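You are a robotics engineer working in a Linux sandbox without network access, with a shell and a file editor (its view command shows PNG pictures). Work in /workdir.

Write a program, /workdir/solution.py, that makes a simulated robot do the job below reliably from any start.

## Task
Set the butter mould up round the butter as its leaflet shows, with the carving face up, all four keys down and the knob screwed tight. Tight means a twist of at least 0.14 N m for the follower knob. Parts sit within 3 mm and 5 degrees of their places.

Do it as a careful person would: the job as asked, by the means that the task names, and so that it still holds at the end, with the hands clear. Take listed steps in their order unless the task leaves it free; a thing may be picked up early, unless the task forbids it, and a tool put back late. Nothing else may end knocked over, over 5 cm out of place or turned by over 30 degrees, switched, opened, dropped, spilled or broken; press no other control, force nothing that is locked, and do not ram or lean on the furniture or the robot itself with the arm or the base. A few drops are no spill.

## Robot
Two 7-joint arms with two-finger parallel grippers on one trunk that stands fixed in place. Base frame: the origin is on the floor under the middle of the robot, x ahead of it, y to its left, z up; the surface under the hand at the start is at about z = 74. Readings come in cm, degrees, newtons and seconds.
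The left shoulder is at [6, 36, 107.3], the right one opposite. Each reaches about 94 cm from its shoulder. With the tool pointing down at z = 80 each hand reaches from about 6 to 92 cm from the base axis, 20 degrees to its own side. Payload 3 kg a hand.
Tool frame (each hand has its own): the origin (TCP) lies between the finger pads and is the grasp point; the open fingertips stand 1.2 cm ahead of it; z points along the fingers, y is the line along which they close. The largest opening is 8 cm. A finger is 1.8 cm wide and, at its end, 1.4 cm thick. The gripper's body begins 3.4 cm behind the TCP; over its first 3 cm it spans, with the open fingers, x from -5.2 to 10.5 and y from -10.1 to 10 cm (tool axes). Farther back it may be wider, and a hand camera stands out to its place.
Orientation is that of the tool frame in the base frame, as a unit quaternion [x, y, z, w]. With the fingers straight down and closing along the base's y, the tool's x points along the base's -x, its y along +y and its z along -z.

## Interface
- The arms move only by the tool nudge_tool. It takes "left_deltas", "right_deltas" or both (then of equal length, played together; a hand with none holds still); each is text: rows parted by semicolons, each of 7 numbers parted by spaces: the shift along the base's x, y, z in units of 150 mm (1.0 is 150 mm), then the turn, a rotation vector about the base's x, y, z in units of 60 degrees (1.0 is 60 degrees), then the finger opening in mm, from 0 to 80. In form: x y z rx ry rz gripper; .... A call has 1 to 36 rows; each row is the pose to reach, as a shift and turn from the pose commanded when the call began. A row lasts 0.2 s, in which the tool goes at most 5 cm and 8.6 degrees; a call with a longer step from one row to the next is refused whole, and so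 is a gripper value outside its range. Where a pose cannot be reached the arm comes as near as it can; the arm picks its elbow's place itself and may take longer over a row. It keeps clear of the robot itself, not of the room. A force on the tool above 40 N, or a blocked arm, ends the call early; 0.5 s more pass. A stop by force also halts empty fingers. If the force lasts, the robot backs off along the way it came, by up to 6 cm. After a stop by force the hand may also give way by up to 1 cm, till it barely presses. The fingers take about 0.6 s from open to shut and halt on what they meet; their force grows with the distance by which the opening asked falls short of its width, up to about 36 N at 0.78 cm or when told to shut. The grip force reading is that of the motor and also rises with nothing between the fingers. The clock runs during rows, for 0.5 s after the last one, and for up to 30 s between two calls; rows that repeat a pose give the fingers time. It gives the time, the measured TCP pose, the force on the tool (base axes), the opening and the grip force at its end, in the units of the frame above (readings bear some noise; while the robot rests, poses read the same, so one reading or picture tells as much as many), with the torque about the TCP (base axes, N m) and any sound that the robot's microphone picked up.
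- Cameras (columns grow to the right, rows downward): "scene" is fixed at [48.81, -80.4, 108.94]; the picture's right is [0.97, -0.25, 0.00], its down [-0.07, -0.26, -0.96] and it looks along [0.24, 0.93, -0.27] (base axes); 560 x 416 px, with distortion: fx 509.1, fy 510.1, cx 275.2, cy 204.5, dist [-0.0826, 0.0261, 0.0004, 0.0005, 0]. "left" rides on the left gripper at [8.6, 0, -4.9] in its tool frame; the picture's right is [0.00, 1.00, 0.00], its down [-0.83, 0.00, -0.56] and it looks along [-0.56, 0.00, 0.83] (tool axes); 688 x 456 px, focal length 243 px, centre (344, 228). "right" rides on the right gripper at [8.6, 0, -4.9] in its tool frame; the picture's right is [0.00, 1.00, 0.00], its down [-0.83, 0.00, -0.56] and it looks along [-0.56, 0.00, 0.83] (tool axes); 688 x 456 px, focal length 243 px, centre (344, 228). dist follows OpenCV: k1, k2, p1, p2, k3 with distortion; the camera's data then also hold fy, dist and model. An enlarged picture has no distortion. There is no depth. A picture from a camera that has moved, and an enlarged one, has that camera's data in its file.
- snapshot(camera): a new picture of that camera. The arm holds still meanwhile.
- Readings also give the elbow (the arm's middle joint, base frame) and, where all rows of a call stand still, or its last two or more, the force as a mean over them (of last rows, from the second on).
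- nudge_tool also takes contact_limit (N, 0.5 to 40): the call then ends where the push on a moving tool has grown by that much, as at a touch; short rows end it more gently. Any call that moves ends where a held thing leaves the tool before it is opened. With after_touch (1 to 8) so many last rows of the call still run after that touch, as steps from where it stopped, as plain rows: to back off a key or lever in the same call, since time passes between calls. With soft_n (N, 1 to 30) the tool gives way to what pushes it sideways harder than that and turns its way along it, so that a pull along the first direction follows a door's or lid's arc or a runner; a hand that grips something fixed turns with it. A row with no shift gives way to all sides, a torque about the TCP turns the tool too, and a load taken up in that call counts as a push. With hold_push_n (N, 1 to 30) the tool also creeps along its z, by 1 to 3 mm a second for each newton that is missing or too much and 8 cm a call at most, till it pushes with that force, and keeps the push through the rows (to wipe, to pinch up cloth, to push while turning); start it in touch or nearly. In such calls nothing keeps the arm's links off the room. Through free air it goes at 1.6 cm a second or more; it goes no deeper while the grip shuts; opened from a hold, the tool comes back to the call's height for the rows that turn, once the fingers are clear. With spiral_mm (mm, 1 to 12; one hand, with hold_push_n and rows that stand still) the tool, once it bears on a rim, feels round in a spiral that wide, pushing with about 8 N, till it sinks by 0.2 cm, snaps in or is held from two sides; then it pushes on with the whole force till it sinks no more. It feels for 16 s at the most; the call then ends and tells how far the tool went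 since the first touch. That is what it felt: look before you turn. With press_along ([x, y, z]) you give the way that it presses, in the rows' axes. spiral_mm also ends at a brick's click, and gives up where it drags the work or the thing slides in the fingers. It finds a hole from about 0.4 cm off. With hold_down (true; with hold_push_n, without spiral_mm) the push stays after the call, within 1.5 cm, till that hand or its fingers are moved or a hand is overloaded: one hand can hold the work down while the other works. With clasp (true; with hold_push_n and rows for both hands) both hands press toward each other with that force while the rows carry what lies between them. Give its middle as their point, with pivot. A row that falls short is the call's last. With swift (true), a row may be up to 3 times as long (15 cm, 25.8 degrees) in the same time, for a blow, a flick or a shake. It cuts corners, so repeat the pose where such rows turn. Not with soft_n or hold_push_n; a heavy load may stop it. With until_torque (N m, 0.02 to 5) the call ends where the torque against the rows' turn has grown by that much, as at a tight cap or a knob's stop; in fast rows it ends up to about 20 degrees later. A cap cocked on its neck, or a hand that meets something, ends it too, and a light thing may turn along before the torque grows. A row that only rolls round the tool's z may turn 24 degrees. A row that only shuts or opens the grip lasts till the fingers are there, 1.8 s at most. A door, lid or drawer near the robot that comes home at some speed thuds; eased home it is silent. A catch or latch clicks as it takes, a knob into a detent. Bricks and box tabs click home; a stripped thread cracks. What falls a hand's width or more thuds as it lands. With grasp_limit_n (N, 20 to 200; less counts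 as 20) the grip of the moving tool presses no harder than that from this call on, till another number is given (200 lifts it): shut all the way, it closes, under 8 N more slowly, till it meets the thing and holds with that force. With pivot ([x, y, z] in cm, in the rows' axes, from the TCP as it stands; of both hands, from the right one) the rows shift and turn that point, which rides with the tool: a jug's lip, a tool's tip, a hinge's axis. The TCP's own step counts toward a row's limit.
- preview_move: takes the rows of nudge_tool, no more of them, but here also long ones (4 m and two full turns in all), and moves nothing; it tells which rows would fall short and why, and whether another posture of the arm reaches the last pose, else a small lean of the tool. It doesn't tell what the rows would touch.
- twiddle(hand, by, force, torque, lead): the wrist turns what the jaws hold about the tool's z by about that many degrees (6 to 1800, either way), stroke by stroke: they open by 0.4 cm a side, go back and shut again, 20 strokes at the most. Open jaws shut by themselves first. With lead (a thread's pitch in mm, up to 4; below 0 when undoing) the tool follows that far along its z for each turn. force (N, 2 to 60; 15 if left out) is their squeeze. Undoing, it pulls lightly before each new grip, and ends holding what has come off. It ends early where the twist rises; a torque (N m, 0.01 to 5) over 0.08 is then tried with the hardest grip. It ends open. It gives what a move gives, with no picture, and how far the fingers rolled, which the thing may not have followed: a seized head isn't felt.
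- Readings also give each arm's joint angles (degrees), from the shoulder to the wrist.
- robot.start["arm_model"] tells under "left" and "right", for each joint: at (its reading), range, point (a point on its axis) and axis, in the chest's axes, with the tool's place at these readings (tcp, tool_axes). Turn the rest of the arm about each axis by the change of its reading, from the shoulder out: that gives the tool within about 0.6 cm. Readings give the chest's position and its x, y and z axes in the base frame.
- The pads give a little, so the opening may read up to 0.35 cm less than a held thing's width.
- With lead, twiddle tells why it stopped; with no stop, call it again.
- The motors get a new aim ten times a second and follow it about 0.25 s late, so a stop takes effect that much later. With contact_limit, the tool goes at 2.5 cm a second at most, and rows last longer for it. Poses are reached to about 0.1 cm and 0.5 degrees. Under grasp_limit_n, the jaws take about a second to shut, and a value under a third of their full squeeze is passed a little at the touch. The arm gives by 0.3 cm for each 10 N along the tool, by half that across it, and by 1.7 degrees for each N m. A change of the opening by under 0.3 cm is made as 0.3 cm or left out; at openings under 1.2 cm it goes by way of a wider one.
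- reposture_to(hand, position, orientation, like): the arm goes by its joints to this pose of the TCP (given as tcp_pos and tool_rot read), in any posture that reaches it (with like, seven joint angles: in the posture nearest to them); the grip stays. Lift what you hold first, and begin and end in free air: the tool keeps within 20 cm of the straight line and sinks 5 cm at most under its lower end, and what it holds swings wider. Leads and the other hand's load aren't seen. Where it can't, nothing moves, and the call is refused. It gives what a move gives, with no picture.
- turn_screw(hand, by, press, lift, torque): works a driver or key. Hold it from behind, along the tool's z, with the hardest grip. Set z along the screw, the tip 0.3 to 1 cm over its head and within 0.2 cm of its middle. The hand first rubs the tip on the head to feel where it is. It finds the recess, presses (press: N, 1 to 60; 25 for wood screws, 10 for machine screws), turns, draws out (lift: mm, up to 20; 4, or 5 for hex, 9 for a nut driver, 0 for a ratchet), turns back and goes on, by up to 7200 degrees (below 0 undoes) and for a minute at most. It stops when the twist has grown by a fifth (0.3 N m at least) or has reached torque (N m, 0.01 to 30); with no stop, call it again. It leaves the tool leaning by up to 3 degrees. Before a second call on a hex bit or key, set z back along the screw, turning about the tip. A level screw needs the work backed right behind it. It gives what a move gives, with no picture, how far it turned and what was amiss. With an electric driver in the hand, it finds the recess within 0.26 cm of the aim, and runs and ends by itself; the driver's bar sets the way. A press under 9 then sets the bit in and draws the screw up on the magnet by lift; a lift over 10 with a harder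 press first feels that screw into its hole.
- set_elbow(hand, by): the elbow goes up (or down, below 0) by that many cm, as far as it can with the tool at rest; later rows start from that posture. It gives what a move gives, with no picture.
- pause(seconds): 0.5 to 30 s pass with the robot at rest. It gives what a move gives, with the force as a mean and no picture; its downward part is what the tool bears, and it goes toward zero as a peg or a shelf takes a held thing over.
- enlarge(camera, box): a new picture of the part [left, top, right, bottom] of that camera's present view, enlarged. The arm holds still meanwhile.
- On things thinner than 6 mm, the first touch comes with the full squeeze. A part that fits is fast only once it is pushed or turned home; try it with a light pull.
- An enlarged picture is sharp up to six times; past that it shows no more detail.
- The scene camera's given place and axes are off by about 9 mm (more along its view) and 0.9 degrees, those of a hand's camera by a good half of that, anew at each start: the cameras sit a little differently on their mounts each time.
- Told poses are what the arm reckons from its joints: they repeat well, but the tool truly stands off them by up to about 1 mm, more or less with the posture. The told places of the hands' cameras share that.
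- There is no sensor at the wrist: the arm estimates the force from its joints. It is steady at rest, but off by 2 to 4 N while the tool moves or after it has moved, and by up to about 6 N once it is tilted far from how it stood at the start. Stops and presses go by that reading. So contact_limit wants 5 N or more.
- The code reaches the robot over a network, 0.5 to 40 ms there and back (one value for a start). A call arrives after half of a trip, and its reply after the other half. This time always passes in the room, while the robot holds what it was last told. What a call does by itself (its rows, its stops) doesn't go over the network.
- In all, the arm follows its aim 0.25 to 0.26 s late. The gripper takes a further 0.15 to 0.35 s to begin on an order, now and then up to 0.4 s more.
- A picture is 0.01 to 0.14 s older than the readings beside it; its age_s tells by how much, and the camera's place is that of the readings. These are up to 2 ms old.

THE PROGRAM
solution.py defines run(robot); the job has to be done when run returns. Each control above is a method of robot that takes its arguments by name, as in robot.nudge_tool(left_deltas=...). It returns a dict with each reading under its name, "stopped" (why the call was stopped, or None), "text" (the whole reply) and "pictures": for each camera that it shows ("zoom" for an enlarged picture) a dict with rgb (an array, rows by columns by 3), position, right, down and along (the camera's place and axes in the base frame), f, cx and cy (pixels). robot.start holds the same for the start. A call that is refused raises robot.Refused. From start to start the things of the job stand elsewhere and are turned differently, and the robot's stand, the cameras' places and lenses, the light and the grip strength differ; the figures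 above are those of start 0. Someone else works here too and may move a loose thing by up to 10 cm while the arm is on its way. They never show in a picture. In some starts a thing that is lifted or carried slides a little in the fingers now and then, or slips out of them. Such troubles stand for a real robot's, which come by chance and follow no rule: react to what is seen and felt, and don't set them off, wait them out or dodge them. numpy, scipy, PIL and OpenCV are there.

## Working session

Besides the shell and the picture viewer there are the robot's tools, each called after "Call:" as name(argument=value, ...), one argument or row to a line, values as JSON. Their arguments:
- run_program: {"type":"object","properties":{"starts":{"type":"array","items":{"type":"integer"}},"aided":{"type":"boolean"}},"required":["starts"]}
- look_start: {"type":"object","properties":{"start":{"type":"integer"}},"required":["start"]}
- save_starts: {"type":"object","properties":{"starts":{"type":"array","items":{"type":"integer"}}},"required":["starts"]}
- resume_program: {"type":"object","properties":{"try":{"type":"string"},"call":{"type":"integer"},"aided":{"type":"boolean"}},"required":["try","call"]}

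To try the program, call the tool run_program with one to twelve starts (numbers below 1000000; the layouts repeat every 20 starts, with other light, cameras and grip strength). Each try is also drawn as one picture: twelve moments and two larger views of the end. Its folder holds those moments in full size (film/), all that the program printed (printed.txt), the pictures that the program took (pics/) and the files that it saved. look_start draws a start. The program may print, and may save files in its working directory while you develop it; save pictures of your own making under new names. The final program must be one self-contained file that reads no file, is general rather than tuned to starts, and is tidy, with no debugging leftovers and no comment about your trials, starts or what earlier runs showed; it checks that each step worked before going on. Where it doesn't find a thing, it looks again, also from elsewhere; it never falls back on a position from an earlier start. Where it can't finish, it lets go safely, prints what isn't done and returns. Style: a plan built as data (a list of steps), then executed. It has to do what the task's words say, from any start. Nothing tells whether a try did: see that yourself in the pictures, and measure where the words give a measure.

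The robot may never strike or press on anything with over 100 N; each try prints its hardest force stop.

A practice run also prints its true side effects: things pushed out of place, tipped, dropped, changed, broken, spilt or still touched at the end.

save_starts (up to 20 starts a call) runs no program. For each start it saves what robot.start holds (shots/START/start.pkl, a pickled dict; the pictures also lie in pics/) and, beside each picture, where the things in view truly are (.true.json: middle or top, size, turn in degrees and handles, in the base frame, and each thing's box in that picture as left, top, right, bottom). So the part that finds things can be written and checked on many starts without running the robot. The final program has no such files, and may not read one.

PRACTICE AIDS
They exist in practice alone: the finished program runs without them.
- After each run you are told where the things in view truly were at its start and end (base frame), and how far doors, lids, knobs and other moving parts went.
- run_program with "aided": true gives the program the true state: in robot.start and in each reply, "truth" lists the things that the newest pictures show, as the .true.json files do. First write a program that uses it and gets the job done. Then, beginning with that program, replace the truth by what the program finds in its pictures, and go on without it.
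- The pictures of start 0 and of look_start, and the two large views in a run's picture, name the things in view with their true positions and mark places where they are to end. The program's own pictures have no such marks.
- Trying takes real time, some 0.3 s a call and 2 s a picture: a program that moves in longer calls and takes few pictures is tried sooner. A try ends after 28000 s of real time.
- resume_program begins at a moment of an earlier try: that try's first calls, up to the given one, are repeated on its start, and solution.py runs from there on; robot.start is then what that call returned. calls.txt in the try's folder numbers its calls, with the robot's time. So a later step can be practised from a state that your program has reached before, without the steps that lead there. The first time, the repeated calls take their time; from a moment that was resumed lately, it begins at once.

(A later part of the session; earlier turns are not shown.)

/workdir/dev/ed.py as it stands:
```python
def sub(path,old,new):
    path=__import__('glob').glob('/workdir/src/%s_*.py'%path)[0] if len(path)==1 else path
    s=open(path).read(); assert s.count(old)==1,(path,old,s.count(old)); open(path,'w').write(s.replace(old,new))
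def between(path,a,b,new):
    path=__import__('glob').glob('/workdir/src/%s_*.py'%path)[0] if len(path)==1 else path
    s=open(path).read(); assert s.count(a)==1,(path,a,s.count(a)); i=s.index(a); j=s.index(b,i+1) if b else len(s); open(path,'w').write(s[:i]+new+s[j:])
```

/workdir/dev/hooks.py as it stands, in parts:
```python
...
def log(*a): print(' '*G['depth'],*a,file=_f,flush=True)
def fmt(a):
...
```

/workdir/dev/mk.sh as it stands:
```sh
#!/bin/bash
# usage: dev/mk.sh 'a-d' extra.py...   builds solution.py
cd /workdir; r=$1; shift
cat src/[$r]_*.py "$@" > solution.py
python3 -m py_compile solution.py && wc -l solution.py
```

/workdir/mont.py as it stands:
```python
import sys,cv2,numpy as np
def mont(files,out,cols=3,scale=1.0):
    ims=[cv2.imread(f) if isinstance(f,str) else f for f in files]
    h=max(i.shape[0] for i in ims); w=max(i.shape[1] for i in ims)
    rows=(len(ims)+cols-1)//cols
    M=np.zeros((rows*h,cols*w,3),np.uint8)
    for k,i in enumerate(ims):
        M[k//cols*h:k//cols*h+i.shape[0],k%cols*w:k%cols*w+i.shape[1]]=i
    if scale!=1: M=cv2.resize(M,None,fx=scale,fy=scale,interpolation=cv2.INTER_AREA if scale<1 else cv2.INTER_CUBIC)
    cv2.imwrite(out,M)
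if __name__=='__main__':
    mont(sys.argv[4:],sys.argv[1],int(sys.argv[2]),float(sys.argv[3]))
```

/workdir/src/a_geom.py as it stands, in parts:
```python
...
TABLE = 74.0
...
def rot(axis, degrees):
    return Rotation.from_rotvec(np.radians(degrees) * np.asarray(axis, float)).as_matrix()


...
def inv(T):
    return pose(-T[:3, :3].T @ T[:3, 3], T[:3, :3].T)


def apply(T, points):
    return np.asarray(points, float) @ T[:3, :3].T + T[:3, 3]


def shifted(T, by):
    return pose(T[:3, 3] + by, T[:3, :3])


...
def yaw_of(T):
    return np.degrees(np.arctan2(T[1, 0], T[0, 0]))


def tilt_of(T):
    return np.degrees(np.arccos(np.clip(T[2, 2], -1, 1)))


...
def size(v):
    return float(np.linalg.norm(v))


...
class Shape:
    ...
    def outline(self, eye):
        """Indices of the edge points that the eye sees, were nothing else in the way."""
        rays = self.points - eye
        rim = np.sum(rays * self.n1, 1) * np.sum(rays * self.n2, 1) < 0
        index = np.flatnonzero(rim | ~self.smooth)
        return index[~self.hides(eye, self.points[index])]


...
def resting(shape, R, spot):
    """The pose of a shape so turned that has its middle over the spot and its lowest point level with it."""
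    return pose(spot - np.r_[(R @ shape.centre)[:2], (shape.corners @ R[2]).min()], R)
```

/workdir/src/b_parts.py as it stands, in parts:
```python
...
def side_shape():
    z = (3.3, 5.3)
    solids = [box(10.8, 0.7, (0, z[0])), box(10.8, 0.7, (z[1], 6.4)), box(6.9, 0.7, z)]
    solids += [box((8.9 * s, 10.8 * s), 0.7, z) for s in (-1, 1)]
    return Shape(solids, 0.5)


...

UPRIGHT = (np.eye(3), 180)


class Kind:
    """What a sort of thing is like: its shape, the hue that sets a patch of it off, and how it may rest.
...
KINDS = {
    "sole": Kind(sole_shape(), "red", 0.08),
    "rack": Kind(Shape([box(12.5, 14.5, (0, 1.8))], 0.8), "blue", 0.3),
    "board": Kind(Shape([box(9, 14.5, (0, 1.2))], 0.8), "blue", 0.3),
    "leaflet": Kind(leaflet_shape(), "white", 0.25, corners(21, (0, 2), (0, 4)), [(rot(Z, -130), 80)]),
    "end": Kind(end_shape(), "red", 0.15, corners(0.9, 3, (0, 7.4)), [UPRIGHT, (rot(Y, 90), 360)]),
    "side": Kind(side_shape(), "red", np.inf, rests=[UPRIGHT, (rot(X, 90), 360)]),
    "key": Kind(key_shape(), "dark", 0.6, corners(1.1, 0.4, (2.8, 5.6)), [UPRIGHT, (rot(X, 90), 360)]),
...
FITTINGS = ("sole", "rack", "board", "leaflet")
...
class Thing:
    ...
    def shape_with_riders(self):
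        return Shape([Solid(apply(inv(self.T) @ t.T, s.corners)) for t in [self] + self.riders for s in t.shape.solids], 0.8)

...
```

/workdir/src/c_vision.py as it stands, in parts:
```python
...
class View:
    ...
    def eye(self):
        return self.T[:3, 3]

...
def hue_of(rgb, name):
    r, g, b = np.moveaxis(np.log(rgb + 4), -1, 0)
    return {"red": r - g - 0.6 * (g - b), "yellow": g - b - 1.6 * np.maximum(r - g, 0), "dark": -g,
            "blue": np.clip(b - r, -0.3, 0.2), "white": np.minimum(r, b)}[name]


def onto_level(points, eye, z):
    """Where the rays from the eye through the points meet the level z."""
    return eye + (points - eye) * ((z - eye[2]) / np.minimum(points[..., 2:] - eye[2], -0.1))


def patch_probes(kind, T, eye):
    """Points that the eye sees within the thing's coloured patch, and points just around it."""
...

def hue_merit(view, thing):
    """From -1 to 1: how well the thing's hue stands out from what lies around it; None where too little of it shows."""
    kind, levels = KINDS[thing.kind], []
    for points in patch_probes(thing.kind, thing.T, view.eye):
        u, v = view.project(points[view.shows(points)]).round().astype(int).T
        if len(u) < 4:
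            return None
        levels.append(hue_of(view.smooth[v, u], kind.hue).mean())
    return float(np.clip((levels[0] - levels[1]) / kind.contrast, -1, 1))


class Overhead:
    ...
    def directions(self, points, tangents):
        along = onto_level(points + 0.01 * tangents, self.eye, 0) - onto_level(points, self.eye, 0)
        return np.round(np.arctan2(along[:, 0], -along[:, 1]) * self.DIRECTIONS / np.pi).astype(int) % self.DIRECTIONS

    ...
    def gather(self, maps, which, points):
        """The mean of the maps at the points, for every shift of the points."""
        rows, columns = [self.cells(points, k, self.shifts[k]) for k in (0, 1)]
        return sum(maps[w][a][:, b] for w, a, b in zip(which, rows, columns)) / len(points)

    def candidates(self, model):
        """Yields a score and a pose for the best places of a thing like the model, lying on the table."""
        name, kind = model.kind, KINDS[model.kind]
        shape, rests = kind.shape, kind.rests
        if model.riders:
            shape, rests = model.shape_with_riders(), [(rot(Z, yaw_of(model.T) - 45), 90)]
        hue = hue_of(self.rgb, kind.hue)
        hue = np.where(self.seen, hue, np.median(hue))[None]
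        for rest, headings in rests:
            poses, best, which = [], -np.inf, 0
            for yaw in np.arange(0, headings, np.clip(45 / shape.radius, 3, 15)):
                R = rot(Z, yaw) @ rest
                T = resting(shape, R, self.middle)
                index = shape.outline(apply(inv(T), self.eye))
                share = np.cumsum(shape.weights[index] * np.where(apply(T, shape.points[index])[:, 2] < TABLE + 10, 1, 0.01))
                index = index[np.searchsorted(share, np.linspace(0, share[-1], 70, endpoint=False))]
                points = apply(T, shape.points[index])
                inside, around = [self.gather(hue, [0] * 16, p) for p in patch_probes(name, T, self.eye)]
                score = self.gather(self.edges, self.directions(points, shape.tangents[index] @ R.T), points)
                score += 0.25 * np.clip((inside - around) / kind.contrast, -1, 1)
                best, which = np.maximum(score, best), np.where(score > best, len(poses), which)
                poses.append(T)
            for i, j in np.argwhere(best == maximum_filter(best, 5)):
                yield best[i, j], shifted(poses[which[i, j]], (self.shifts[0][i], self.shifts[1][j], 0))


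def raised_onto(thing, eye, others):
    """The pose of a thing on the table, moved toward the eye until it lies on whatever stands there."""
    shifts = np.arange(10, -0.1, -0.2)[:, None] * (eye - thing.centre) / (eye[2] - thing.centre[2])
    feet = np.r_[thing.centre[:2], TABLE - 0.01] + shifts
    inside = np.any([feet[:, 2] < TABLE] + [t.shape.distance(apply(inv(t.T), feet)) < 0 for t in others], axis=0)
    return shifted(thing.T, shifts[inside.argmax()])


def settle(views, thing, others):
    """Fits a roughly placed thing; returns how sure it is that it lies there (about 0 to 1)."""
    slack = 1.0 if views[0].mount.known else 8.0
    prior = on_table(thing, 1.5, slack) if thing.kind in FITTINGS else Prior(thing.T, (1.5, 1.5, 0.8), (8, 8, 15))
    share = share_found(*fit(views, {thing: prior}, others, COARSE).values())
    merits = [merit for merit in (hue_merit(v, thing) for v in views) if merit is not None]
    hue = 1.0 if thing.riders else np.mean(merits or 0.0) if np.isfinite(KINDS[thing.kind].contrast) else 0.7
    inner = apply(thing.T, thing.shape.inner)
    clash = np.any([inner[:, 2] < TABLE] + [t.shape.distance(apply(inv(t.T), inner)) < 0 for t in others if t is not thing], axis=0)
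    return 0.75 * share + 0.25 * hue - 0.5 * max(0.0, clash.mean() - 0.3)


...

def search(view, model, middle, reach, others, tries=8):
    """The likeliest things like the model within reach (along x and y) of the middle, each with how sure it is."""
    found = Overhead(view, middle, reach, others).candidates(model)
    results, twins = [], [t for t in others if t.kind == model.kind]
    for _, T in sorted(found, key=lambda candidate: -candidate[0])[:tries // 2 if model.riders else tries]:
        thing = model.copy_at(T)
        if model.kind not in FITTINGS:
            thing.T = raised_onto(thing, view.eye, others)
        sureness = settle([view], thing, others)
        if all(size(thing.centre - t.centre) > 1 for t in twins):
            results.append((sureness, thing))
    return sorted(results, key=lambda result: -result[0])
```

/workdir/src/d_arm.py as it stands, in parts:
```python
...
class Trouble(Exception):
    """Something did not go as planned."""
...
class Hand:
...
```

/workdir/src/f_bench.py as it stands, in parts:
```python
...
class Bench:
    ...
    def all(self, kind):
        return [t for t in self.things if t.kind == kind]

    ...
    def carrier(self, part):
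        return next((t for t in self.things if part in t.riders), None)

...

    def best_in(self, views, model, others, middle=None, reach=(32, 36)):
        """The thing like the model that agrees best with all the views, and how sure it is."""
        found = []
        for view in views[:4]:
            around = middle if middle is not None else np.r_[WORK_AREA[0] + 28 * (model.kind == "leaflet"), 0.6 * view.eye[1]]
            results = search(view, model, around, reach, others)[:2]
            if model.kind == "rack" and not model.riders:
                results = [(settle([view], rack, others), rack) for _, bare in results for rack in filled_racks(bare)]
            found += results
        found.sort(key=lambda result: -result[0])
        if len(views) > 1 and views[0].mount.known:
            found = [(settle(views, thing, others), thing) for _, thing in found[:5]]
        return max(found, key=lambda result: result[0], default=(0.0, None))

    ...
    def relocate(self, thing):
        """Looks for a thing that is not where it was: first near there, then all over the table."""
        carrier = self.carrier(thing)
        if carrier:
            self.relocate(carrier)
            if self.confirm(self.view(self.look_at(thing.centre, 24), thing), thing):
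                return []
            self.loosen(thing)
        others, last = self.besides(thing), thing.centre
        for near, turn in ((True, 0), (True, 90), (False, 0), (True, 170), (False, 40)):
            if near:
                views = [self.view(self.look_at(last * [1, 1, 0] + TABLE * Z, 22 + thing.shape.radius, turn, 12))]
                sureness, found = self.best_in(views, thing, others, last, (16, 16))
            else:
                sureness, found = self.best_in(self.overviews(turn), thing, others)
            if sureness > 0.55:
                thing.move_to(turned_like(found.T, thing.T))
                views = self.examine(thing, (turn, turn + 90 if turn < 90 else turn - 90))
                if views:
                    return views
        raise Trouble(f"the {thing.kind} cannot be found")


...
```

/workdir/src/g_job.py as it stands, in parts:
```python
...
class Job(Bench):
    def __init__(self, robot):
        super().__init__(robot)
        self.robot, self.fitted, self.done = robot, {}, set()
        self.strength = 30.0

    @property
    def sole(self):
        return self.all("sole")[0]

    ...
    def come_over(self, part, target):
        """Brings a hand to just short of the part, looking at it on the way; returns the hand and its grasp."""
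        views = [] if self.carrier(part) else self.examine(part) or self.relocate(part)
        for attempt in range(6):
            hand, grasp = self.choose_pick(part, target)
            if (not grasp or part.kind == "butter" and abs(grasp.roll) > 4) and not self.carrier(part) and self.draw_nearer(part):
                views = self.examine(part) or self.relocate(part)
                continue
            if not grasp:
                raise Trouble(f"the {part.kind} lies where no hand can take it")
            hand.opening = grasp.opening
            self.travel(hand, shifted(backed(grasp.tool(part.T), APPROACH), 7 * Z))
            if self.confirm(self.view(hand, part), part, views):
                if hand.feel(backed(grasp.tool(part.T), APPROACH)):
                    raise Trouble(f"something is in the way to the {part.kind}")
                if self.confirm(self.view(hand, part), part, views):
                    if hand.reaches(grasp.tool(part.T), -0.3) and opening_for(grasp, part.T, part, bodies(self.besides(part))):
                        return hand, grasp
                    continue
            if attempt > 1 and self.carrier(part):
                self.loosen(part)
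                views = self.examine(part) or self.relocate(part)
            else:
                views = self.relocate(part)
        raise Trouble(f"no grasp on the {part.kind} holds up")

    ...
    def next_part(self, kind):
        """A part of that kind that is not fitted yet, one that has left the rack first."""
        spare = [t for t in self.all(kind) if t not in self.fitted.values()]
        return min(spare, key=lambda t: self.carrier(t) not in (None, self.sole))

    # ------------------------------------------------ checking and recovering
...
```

View /workdir/v/show.png

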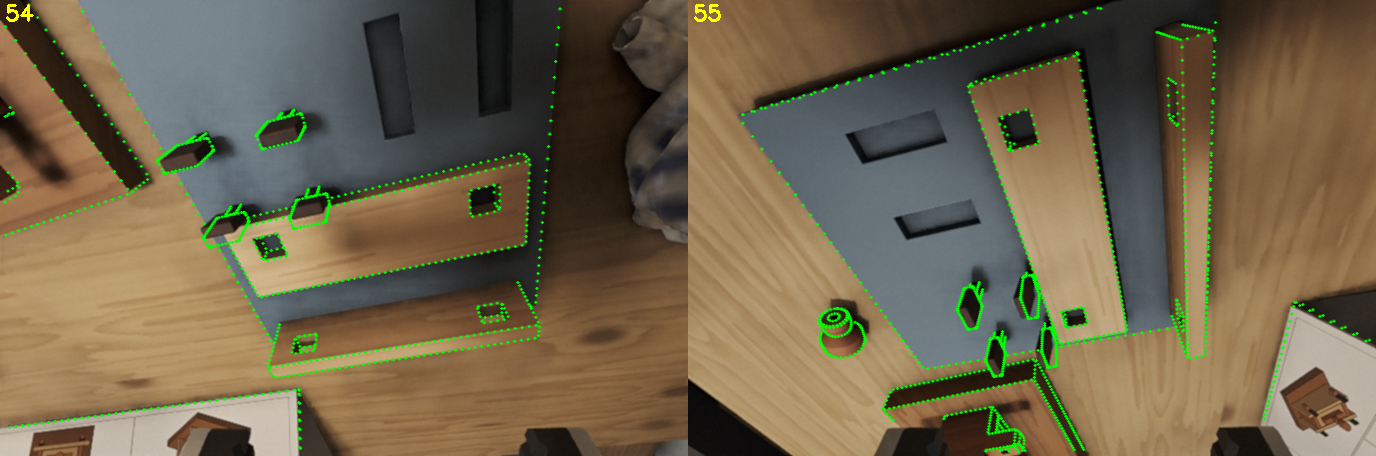

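```bash
cd /workdir; for f in runs/*/log.txt; do grep -H -B0 "^ *\*.*left the tool" $f; done | sed 's/runs.//; s/.log.txt: *\*//; s/F \[[^]]*\]//; s/(left hand)//; s/(right hand)//; s/: the held.*//' | cut -c1-110 | head -30; grep -h -B6 "^ *\*.*left the tool" runs/063_start42/log.txt | cut -c1-150 | head -16
```

```text
018_start21 right [ 88.75 -29.51  80.16]  gap 5.25 0.0 ['stopped in row 6 
018_start22 right [ 88.25 -25.34  77.74]  gap 6.2 3.8 ['stopped in row 1 
--
018_start22 right [ 88.27 -25.36  77.81]  gap 6.16 3.5 ['stopped in row 1 
--
018_start22 right [ 88.25 -25.39  77.81]  gap 6.07 0.0 ['stopped in row 1 
--
018_start22 right [ 88.23 -25.39  77.88]  gap 5.28 3.5 ['stopped in row 1 
--
018_start22 right [ 88.3  -25.33  84.16]  gap 5.08 0.0 ['stopped in row 3 
019_start41 right [ 80.09 -29.68  77.66]  gap 4.97 0.0 ['stopped in row 1 
019_start42 left [66.36 18.77 87.87]  gap 0.0 17.7 ['stopped in row 4 
044_start69 left [70.87 30.75 85.15]  gap 0.0 26.7 ['stopped in row 2 
053_start92 right [ 79.65 -36.77  77.46]  gap 5.24 3.0 ['stopped in row 1 
053_start92 right [ 79.66 -36.8   77.33]  gap 5.24 3.3 ['stopped in row 1 
054_start91 right [ 70.24 -30.17  87.73]  gap 0.51 0.0 ['heard: thud', 'stopped in row 5 
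--
054_start91 right [ 86.7  -34.32  88.44]  gap 5.2 2.9 ['stopped in row 2 
063_start101 left [77.31 23.52 88.38]  gap 0.0 26.3 ['stopped in row 4 
063_start42 left [63.33 -1.6  92.47]  gap 0.0 15.6 ['stopped in row 21 
--
063_start42 left [66.31 31.02 92.58]  gap 0.0 16.0 ['heard: thud', 'stopped in row 7 
--
063_start42 right [ 79.67 -25.54  77.74]  gap 5.2 0.0 ['stopped in row 1 
 > fit_part end 0 call 25 t 91.7
  choose_pick end@[66.38 31.15 78.5 ]/-92/t0 [left,G(p[0.  0.  6.5] z[ 0.  0. -1.] y[1. 0. 0.] w1.8 r0 o4.4)] J[  52.07    0.19   33.3  -177.21] 
  confirm v10 True end@[66.33 31.24 78.54]/-92/t0 step[-0.04  0.08  0.05 -0.03 -0.04 -0.02] rac 29/41 end 132/162 end 154/200 key 53/59 key 53/58 key 
  confirm v11 True end@[66.3  31.22 78.52]/-92/t0 step[-0.03 -0.01 -0.03  0.07  0.04 -0.01] rac 40/42 end 134/156 end 108/148 key 52/62 key 53/59 key 
  grip left 0.00 gap 1.79 N 22.4
  measure_hold v12 tcp[-0.   -0.08  6.44] lean[-0.    0.01 -1.  ] end 114/129 true[ 0.07 -0.03 -0.04] 
     * left [63.33 -1.6  92.47] F [0.4, 0.1, -0.6] gap 0.0 15.6 ['stopped in row 21 (left hand): the held thing left the tool']
--
 > fit_part end 1 call 90 t 241.8
  choose_pick end@[66.52 37.22 78.53]/-92/t0 [left,G(p[0.  0.  6.5] z[ 0.  0. -1.] y[1. 0. 0.] w1.8 r0 o4.4)] J[  52.03    0.1    33.3  -183.24] 
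  confirm v30 True end@[66.5  37.25 78.52]/-92/t0 step[-0.    0.03  0.01 -0.11 -0.05  0.07] rac 43/45 end 139/162 key 52/59 key 41/51 true[ 0.1  -0.05
  confirm v31 True end@[66.5  37.23 78.51]/-92/t0 step[-0.02 -0.03 -0.02  0.09 -0.01 -0.15] rac 54/57 end 135/156 key 50/62 key 55/62 key 24/34 key 52
  grip left 0.00 gap 1.79 N 21.9
  measure_hold v32 tcp[-0.01  0.    6.54] lean[ 0.  0. -1.] end 116/129 true[ 0.09 -0.07 -0.09] 
     * left [66.31 31.02 92.58] F [0.7, 0.0, 0.1] gap 0.0 16.0 ['heard: thud', 'stopped in row 7 (left hand): the held thing left the tool']
--
```

```bash
cd /workdir; grep -A30 '> fit_part plate' runs/063_start100/log.txt | grep -v '^ *\*\|grip ' | head -16 | cut -c1-200; grep -l 'relocate' runs/0[4-6]*/log.txt | head -20; sed -n 50,80p dev/vt.py
```

```text
 > fit_part plate 0 call 77 t 185.6
  examine [v26,v27] plate@[ 71.45 -25.41  75.8 ]/91/t0 pla 480/505 true[-0.15  0.01  0.  ] 
  choose_pick plate@[ 71.45 -25.41  75.8 ]/91/t0 [right,G(p[-5.7  0.   1.5] z[ 0.  0. -1.] y[0. 1. 0.] w5.8 r0 o8.0)] J[ 57.74   0.16  34.95 -86.97] (10s)
  confirm v28 True plate@[ 71.45 -25.38  75.82]/91/t0 step[ 0.01  0.03  0.02 -0.03  0.07  0.01] pla 717/750 true[-0.15 -0.02 -0.02] 
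  confirm v29 True plate@[ 71.45 -25.41  75.83]/91/t0 step[-0.   -0.03  0.01  0.06  0.04  0.02] pla 712/750 true[-0.15  0.01 -0.03] 
  measure_hold v30 tcp[-5.75  0.05  1.51] lean[-0. -0. -1.] pla 206/235 true[-0.12  0.04  0.01] 
  > pass_on right . call 91 t 219.3
  > put_down right call 91 t 219.3
  examine [v31,v32] plate@[44.07  4.09 74.56]/90/t0 pla 496/548 true[-0.07  0.01  0.04] 
  choose_pick plate@[44.07  4.09 74.56]/90/t0 [right,G(p[-2.    0.    1.68] z[ 0.  0. -1.] y[0. 1. 0.] w5.8 r0 o8.0)] J[ 46.28   0.64  20.14 -44.17] 
  confirm v33 True plate@[44.08  4.09 74.58]/90/t0 step[ 0.01  0.01  0.02  0.    0.08 -0.01] pla 717/793 true[-0.08  0.01  0.02] 
  confirm v34 True plate@[44.09  4.08 74.59]/90/t0 step[ 0.01 -0.01  0.01  0.11 -0.06  0.01] pla 704/793 true[-0.09  0.02  0.01] 
  measure_hold v35 tcp[-1.98  0.04  1.63] lean[ 0.  0. -1.] pla 203/235 true[-0.14 -0.01 -0.04] 
  measure_hold v36 tcp[-1.98  0.04  1.63] lean[ 0.  0. -1.] pla 208/234 true[-0.18  0.01 -0.01] 
  confirm v36 True sole@[63.51 -1.38 75.44]/89/t0 step[ 0.17 -0.04  0.06 -0.01 -0.01 -0.02] sol 96/120 end 128/184 end 0/1 true[-0.21 -0.02 -0.04] 
  measure off[ 0.07  0.12  8.91 -0.27 -0.32 -0.21] F[-1.2 -0.9 -1.3] ae[ 0.03  0.03 -0.04] 
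runs/044_start69/log.txt
runs/044_start72/log.txt
runs/044_start74/log.txt
runs/053_start96/log.txt
runs/054_start91/log.txt
runs/054_start94/log.txt
runs/063_start101/log.txt
runs/063_start42/log.txt
            if which is not None and l['tag'] not in which: continue
            T=l['told']; m=Mount(); m.error=l['mount']; m.known=bool(np.any(m.error))
            pic=dict(right=T[:3,0],down=T[:3,1],along=T[:3,2],position=T[:3,3],f=l['f'],cx=l['middle'][0]+0.5,cy=l['middle'][1]+0.5,rgb=cv2.imdecode(l['rgb'],1))
            v=View(pic,m,fingers(l['tool'],l['gap'])+gripper(l['otool'],l['ogap'])); v.log=l; v.n=l['tag']
            v.before=[Thing(k,T) for k,T in l['before']]; v.after=[Thing(k,T) for k,T in l['after']]; out[l['tag']]=v
    return out

class Fake:
    def __init__(s,n=0): s.start=pickle.load(open(f'/workdir/shots/{n}/start.pkl','rb'))
def job_from(things,n=0):
    j=Job(Fake(n)); j.things=things; return j
```

```bash
cd /workdir; grep -B2 -A4 '> relocate' runs/053_start96/log.txt | head -12 | cut -c1-200
python3 - <<'E'
exec(open('/workdir/dev/ed.py').read())
between('c','    def candidates(self, model):','def raised_onto','''    def candidates(self, model, any_way_up):
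        """Yields a score and a pose for the best places of a thing like the model, as if it lay on the table."""
        name, kind = model.kind, KINDS[model.kind]
        shape, rests, heights = kind.shape, kind.rests, (0,)
        if model.riders:
            shape, rests = model.shape_with_riders(), [(rot(Z, yaw_of(model.T) - 45), 90)]
        elif any_way_up:
            rests, heights = ANY_WAY_UP, (1, 7)
        hue = hue_of(self.rgb, kind.hue)
        hue = np.where(self.seen, hue, np.median(hue))[None]
        for (rest, headings), height in itertools.product(rests, heights):
            poses, best, which = [], -np.inf, 0
            for yaw in np.arange(0, headings, np.clip(45 / shape.radius, 3, 15)):
                R = rot(Z, yaw) @ rest
                T = resting(shape, R, self.middle + height * Z)
                index = shape.outline(apply(inv(T), self.eye))
                low = apply(T, shape.points[index])[:, 2] < TABLE + height + 10
                share = np.cumsum(shape.weights[index] * np.where(low, 1, 0.01))
                index = index[np.searchsorted(share, np.linspace(0, share[-1], 70, endpoint=False))]
                points = apply(T, shape.points[index])
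                inside, around = [self.gather(hue, [0] * 16, p) for p in patch_probes(name, T, self.eye)]
                score = self.gather(self.edges, self.directions(points, shape.tangents[index] @ R.T), points)
                score += 0.25 * np.clip((inside - around) / kind.contrast, -1, 1) * shows_hue(name, T)
                best, which = np.maximum(score, best), np.where(score > best, len(poses), which)
                poses.append(T)
            for i, j in np.argwhere(best == maximum_filter(best, 5)):
                T = shifted(poses[which[i, j]], (self.shifts[0][i], self.shifts[1][j], 0))
                centre = apply(T, shape.centre)
                yield best[i, j], shifted(T, onto_level(centre, self.eye, centre[2] - height) - centre)


''')
sub('c','''def hue_merit(view, thing):''','''def shows_hue(kind, T):
    """Whether a thing that lies so has a hue to go by: a side has none, nor has the back of the plate."""
    return kind != "side" and (kind != "plate" or tilt_of(T) < 60)


def hue_merit(view, thing):''')
sub('c','np.mean(merits or 0.0) if np.isfinite(KINDS[thing.kind].contrast) else 0.7','np.mean(merits or 0.0) if shows_hue(thing.kind, thing.T) else 0.7')
sub('c','def search(view, model, middle, reach, others, tries=8):','def search(view, model, middle, reach, others, any_way_up):')
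sub('c','.candidates(model)','.candidates(model, any_way_up)')
sub('c','[:tries // 2 if model.riders else tries]:','[:4 if model.riders else 30 if any_way_up else 8]:')
sub('b','"side": Kind(side_shape(), "red", np.inf, rests','"side": Kind(side_shape(), "red", 0.15, rests')
sub('b','''UPRIGHT = (np.eye(3), 180)
''','''UPRIGHT = (np.eye(3), 180)
ANY_WAY_UP = [(rot(Y, pitch) @ rot(X, roll), 360) for pitch in range(-66, 67, 22) for roll in range(0, 181, 30)] + [(rot(Y, 90), 360)]
''')
sub('f','def best_in(self, views, model, others, middle=None, reach=(32, 36)):','def best_in(self, views, model, others, middle=None, reach=(32, 36), any_way_up=False):')
sub('f','search(view, model, around, reach, others)[:2]','search(view, model, around, reach, others, any_way_up)[:2]')
sub('f','''                sureness, found = self.best_in(views, thing, others, last, (16, 16))
''','''                sureness, found = self.best_in(views, thing, others, last, (16, 16))
                if sureness < 0.8 and thing.kind not in FITTINGS:
                    askew = self.best_in(views, thing, others, last, (16, 16), any_way_up=True)
                    sureness, found = askew if askew[0] > sureness + 0.05 else (sureness, found)
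''')
sub('g','''        """A part of that kind that is not fitted yet, one that has left the rack first."""
        spare = [t for t in self.all(kind) if t not in self.fitted.values()]
        return min(spare, key=lambda t: self.carrier(t) not in (None, self.sole))
''','''        """A part of that kind that is not fitted yet: one that has left the rack first, unless no hand could take it."""
        spare = [t for t in self.all(kind) if t not in self.fitted.values()]
        return min(spare, key=lambda t: (t not in self.sole.riders, self.out_of_grasp[t], self.carrier(t) is not None))
''')
sub('g','''                raise Trouble(f"the {part.kind} lies where no hand can take it")''','''                self.out_of_grasp[part] += 1
                raise Trouble(f"the {part.kind} lies where no hand can take it")''')
sub('g','        self.strength = 30.0\n','        self.strength, self.out_of_grasp = 30.0, collections.Counter()\n')
E
cat > dev/drop.py <<'E'

# ======== stress: drop parts on the way
import random
RND=random.Random(); D={'left':None,'seen':set()}
_pick=Job.pick
def pick(s,part,target):
    D['left']=None
    if id(part) not in D['seen'] and RND.random()<PDROP.get(part.kind,PDROP['*']):
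        D['next']=RND.choice([RND.uniform(2.5,9),RND.uniform(9,50)])
    else: D['next']=None
    D['seen'].add(id(part)); return _pick(s,part,target)
Job.pick=pick
_close=Job.close_on
def close_on(s,hand,part,grasp):
    _close(s,hand,part,grasp); D['left']=D.get('next'); D['next']=None
Job.close_on=close_on
_follow=Hand.follow
def follow(s,poses,**o):
    if s.held and D['left'] is not None:
        at=s.aim
        for i,T in enumerate(poses):
            D['left']-=size((T-at)[:3,3]); at=T
            if D['left']<0:
                D['left']=None
                if 'contact_limit' in o and T[2,3]<s.aim[2,3]: break
                st=_follow(s,poses[:i+1],**o)
                if st: return st
                log('!! DROP',fmt(s.held)); s.opening=min(8,s.gap+1.2); _follow(s,[s.aim]); _follow(s,[shifted(s.aim,2.5*Z)]); s.opening=0; _follow(s,[s.aim])
                return 'dropped it'
    return _follow(s,poses,**o)
Hand.follow=follow
E
echo "PDROP={'*':0.75,'key':0.5,'butter':0.0}" > v/p.py; dev/mk.sh a-h dev/hooks.py v/p.py dev/drop.py
```

```text
  confirm v8 True sole@[72.21 -6.21 75.35]/98/t0 step[ 0.01  0.02 -0.05  0.02 -0.   -0.06] sol 245/292 true[-0.01 -0.09  0.05] 
     * right [70.32 -6.17 78.07] F [1.7, -0.5, 0.2] gap 5.01 0.1 ['stopped in row 22 (right hand): touch']
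  > relocate sole@[59.85 -6.13 75.41]/99/t0 call 26 t 98.6
   best_in sole 0.47 sole@[72.55 -6.6  75.41]/97/t0 
   best_in sole 0.43 sole@[72.69 -6.6  75.43]/97/t0 
   best_in sole 0.81 sole@[78.85 -5.81 75.39]/97/t0 (6s)
   examine [v14,v15] sole@[78.77 -5.79 75.37]/97/t0 sol 519/699 true[ 0.03 -0.11  0.03] 
1988 solution.py
```

```bash
cd /workdir && wc -l src/*.py && cat dev/drop.py v/p.py && cat dev/mk.sh && ls runs | tail -5
```

```text
  224 src/a_geom.py
  174 src/b_parts.py
  348 src/c_vision.py
  223 src/d_arm.py
  223 src/e_grasp.py
  196 src/f_bench.py
  423 src/g_job.py
   38 src/h_run.py
 1849 total

# ======== stress: drop parts on the way
import random
RND=random.Random(); D={'left':None,'seen':set()}
_pick=Job.pick
def pick(s,part,target):
    D['left']=None
    if id(part) not in D['seen'] and RND.random()<PDROP.get(part.kind,PDROP['*']):
        D['next']=RND.choice([RND.uniform(2.5,9),RND.uniform(9,50)])
    else: D['next']=None
    D['seen'].add(id(part)); return _pick(s,part,target)
Job.pick=pick
_close=Job.close_on
def close_on(s,hand,part,grasp):
    _close(s,hand,part,grasp); D['left']=D.get('next'); D['next']=None
Job.close_on=close_on
_follow=Hand.follow
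def follow(s,poses,**o):
    if s.held and D['left'] is not None:
        at=s.aim
        for i,T in enumerate(poses):
            D['left']-=size((T-at)[:3,3]); at=T
            if D['left']<0:
                D['left']=None
                if 'contact_limit' in o and T[2,3]<s.aim[2,3]: break
                st=_follow(s,poses[:i+1],**o)
                if st: return st
                log('!! DROP',fmt(s.held)); s.opening=min(8,s.gap+1.2); _follow(s,[s.aim]); _follow(s,[shifted(s.aim,2.5*Z)]); s.opening=0; _follow(s,[s.aim])
                return 'dropped it'
    return _follow(s,poses,**o)
Hand.follow=follow
PDROP={'*':0.75,'key':0.5,'butter':0.0}
#!/bin/bash
# usage: dev/mk.sh 'a-d' extra.py...   builds solution.py
cd /workdir; r=$1; shift
cat src/[$r]_*.py "$@" > solution.py
python3 -m py_compile solution.py && wc -l solution.py
063_start101
063_start103
063_start104
063_start105
063_start42
```

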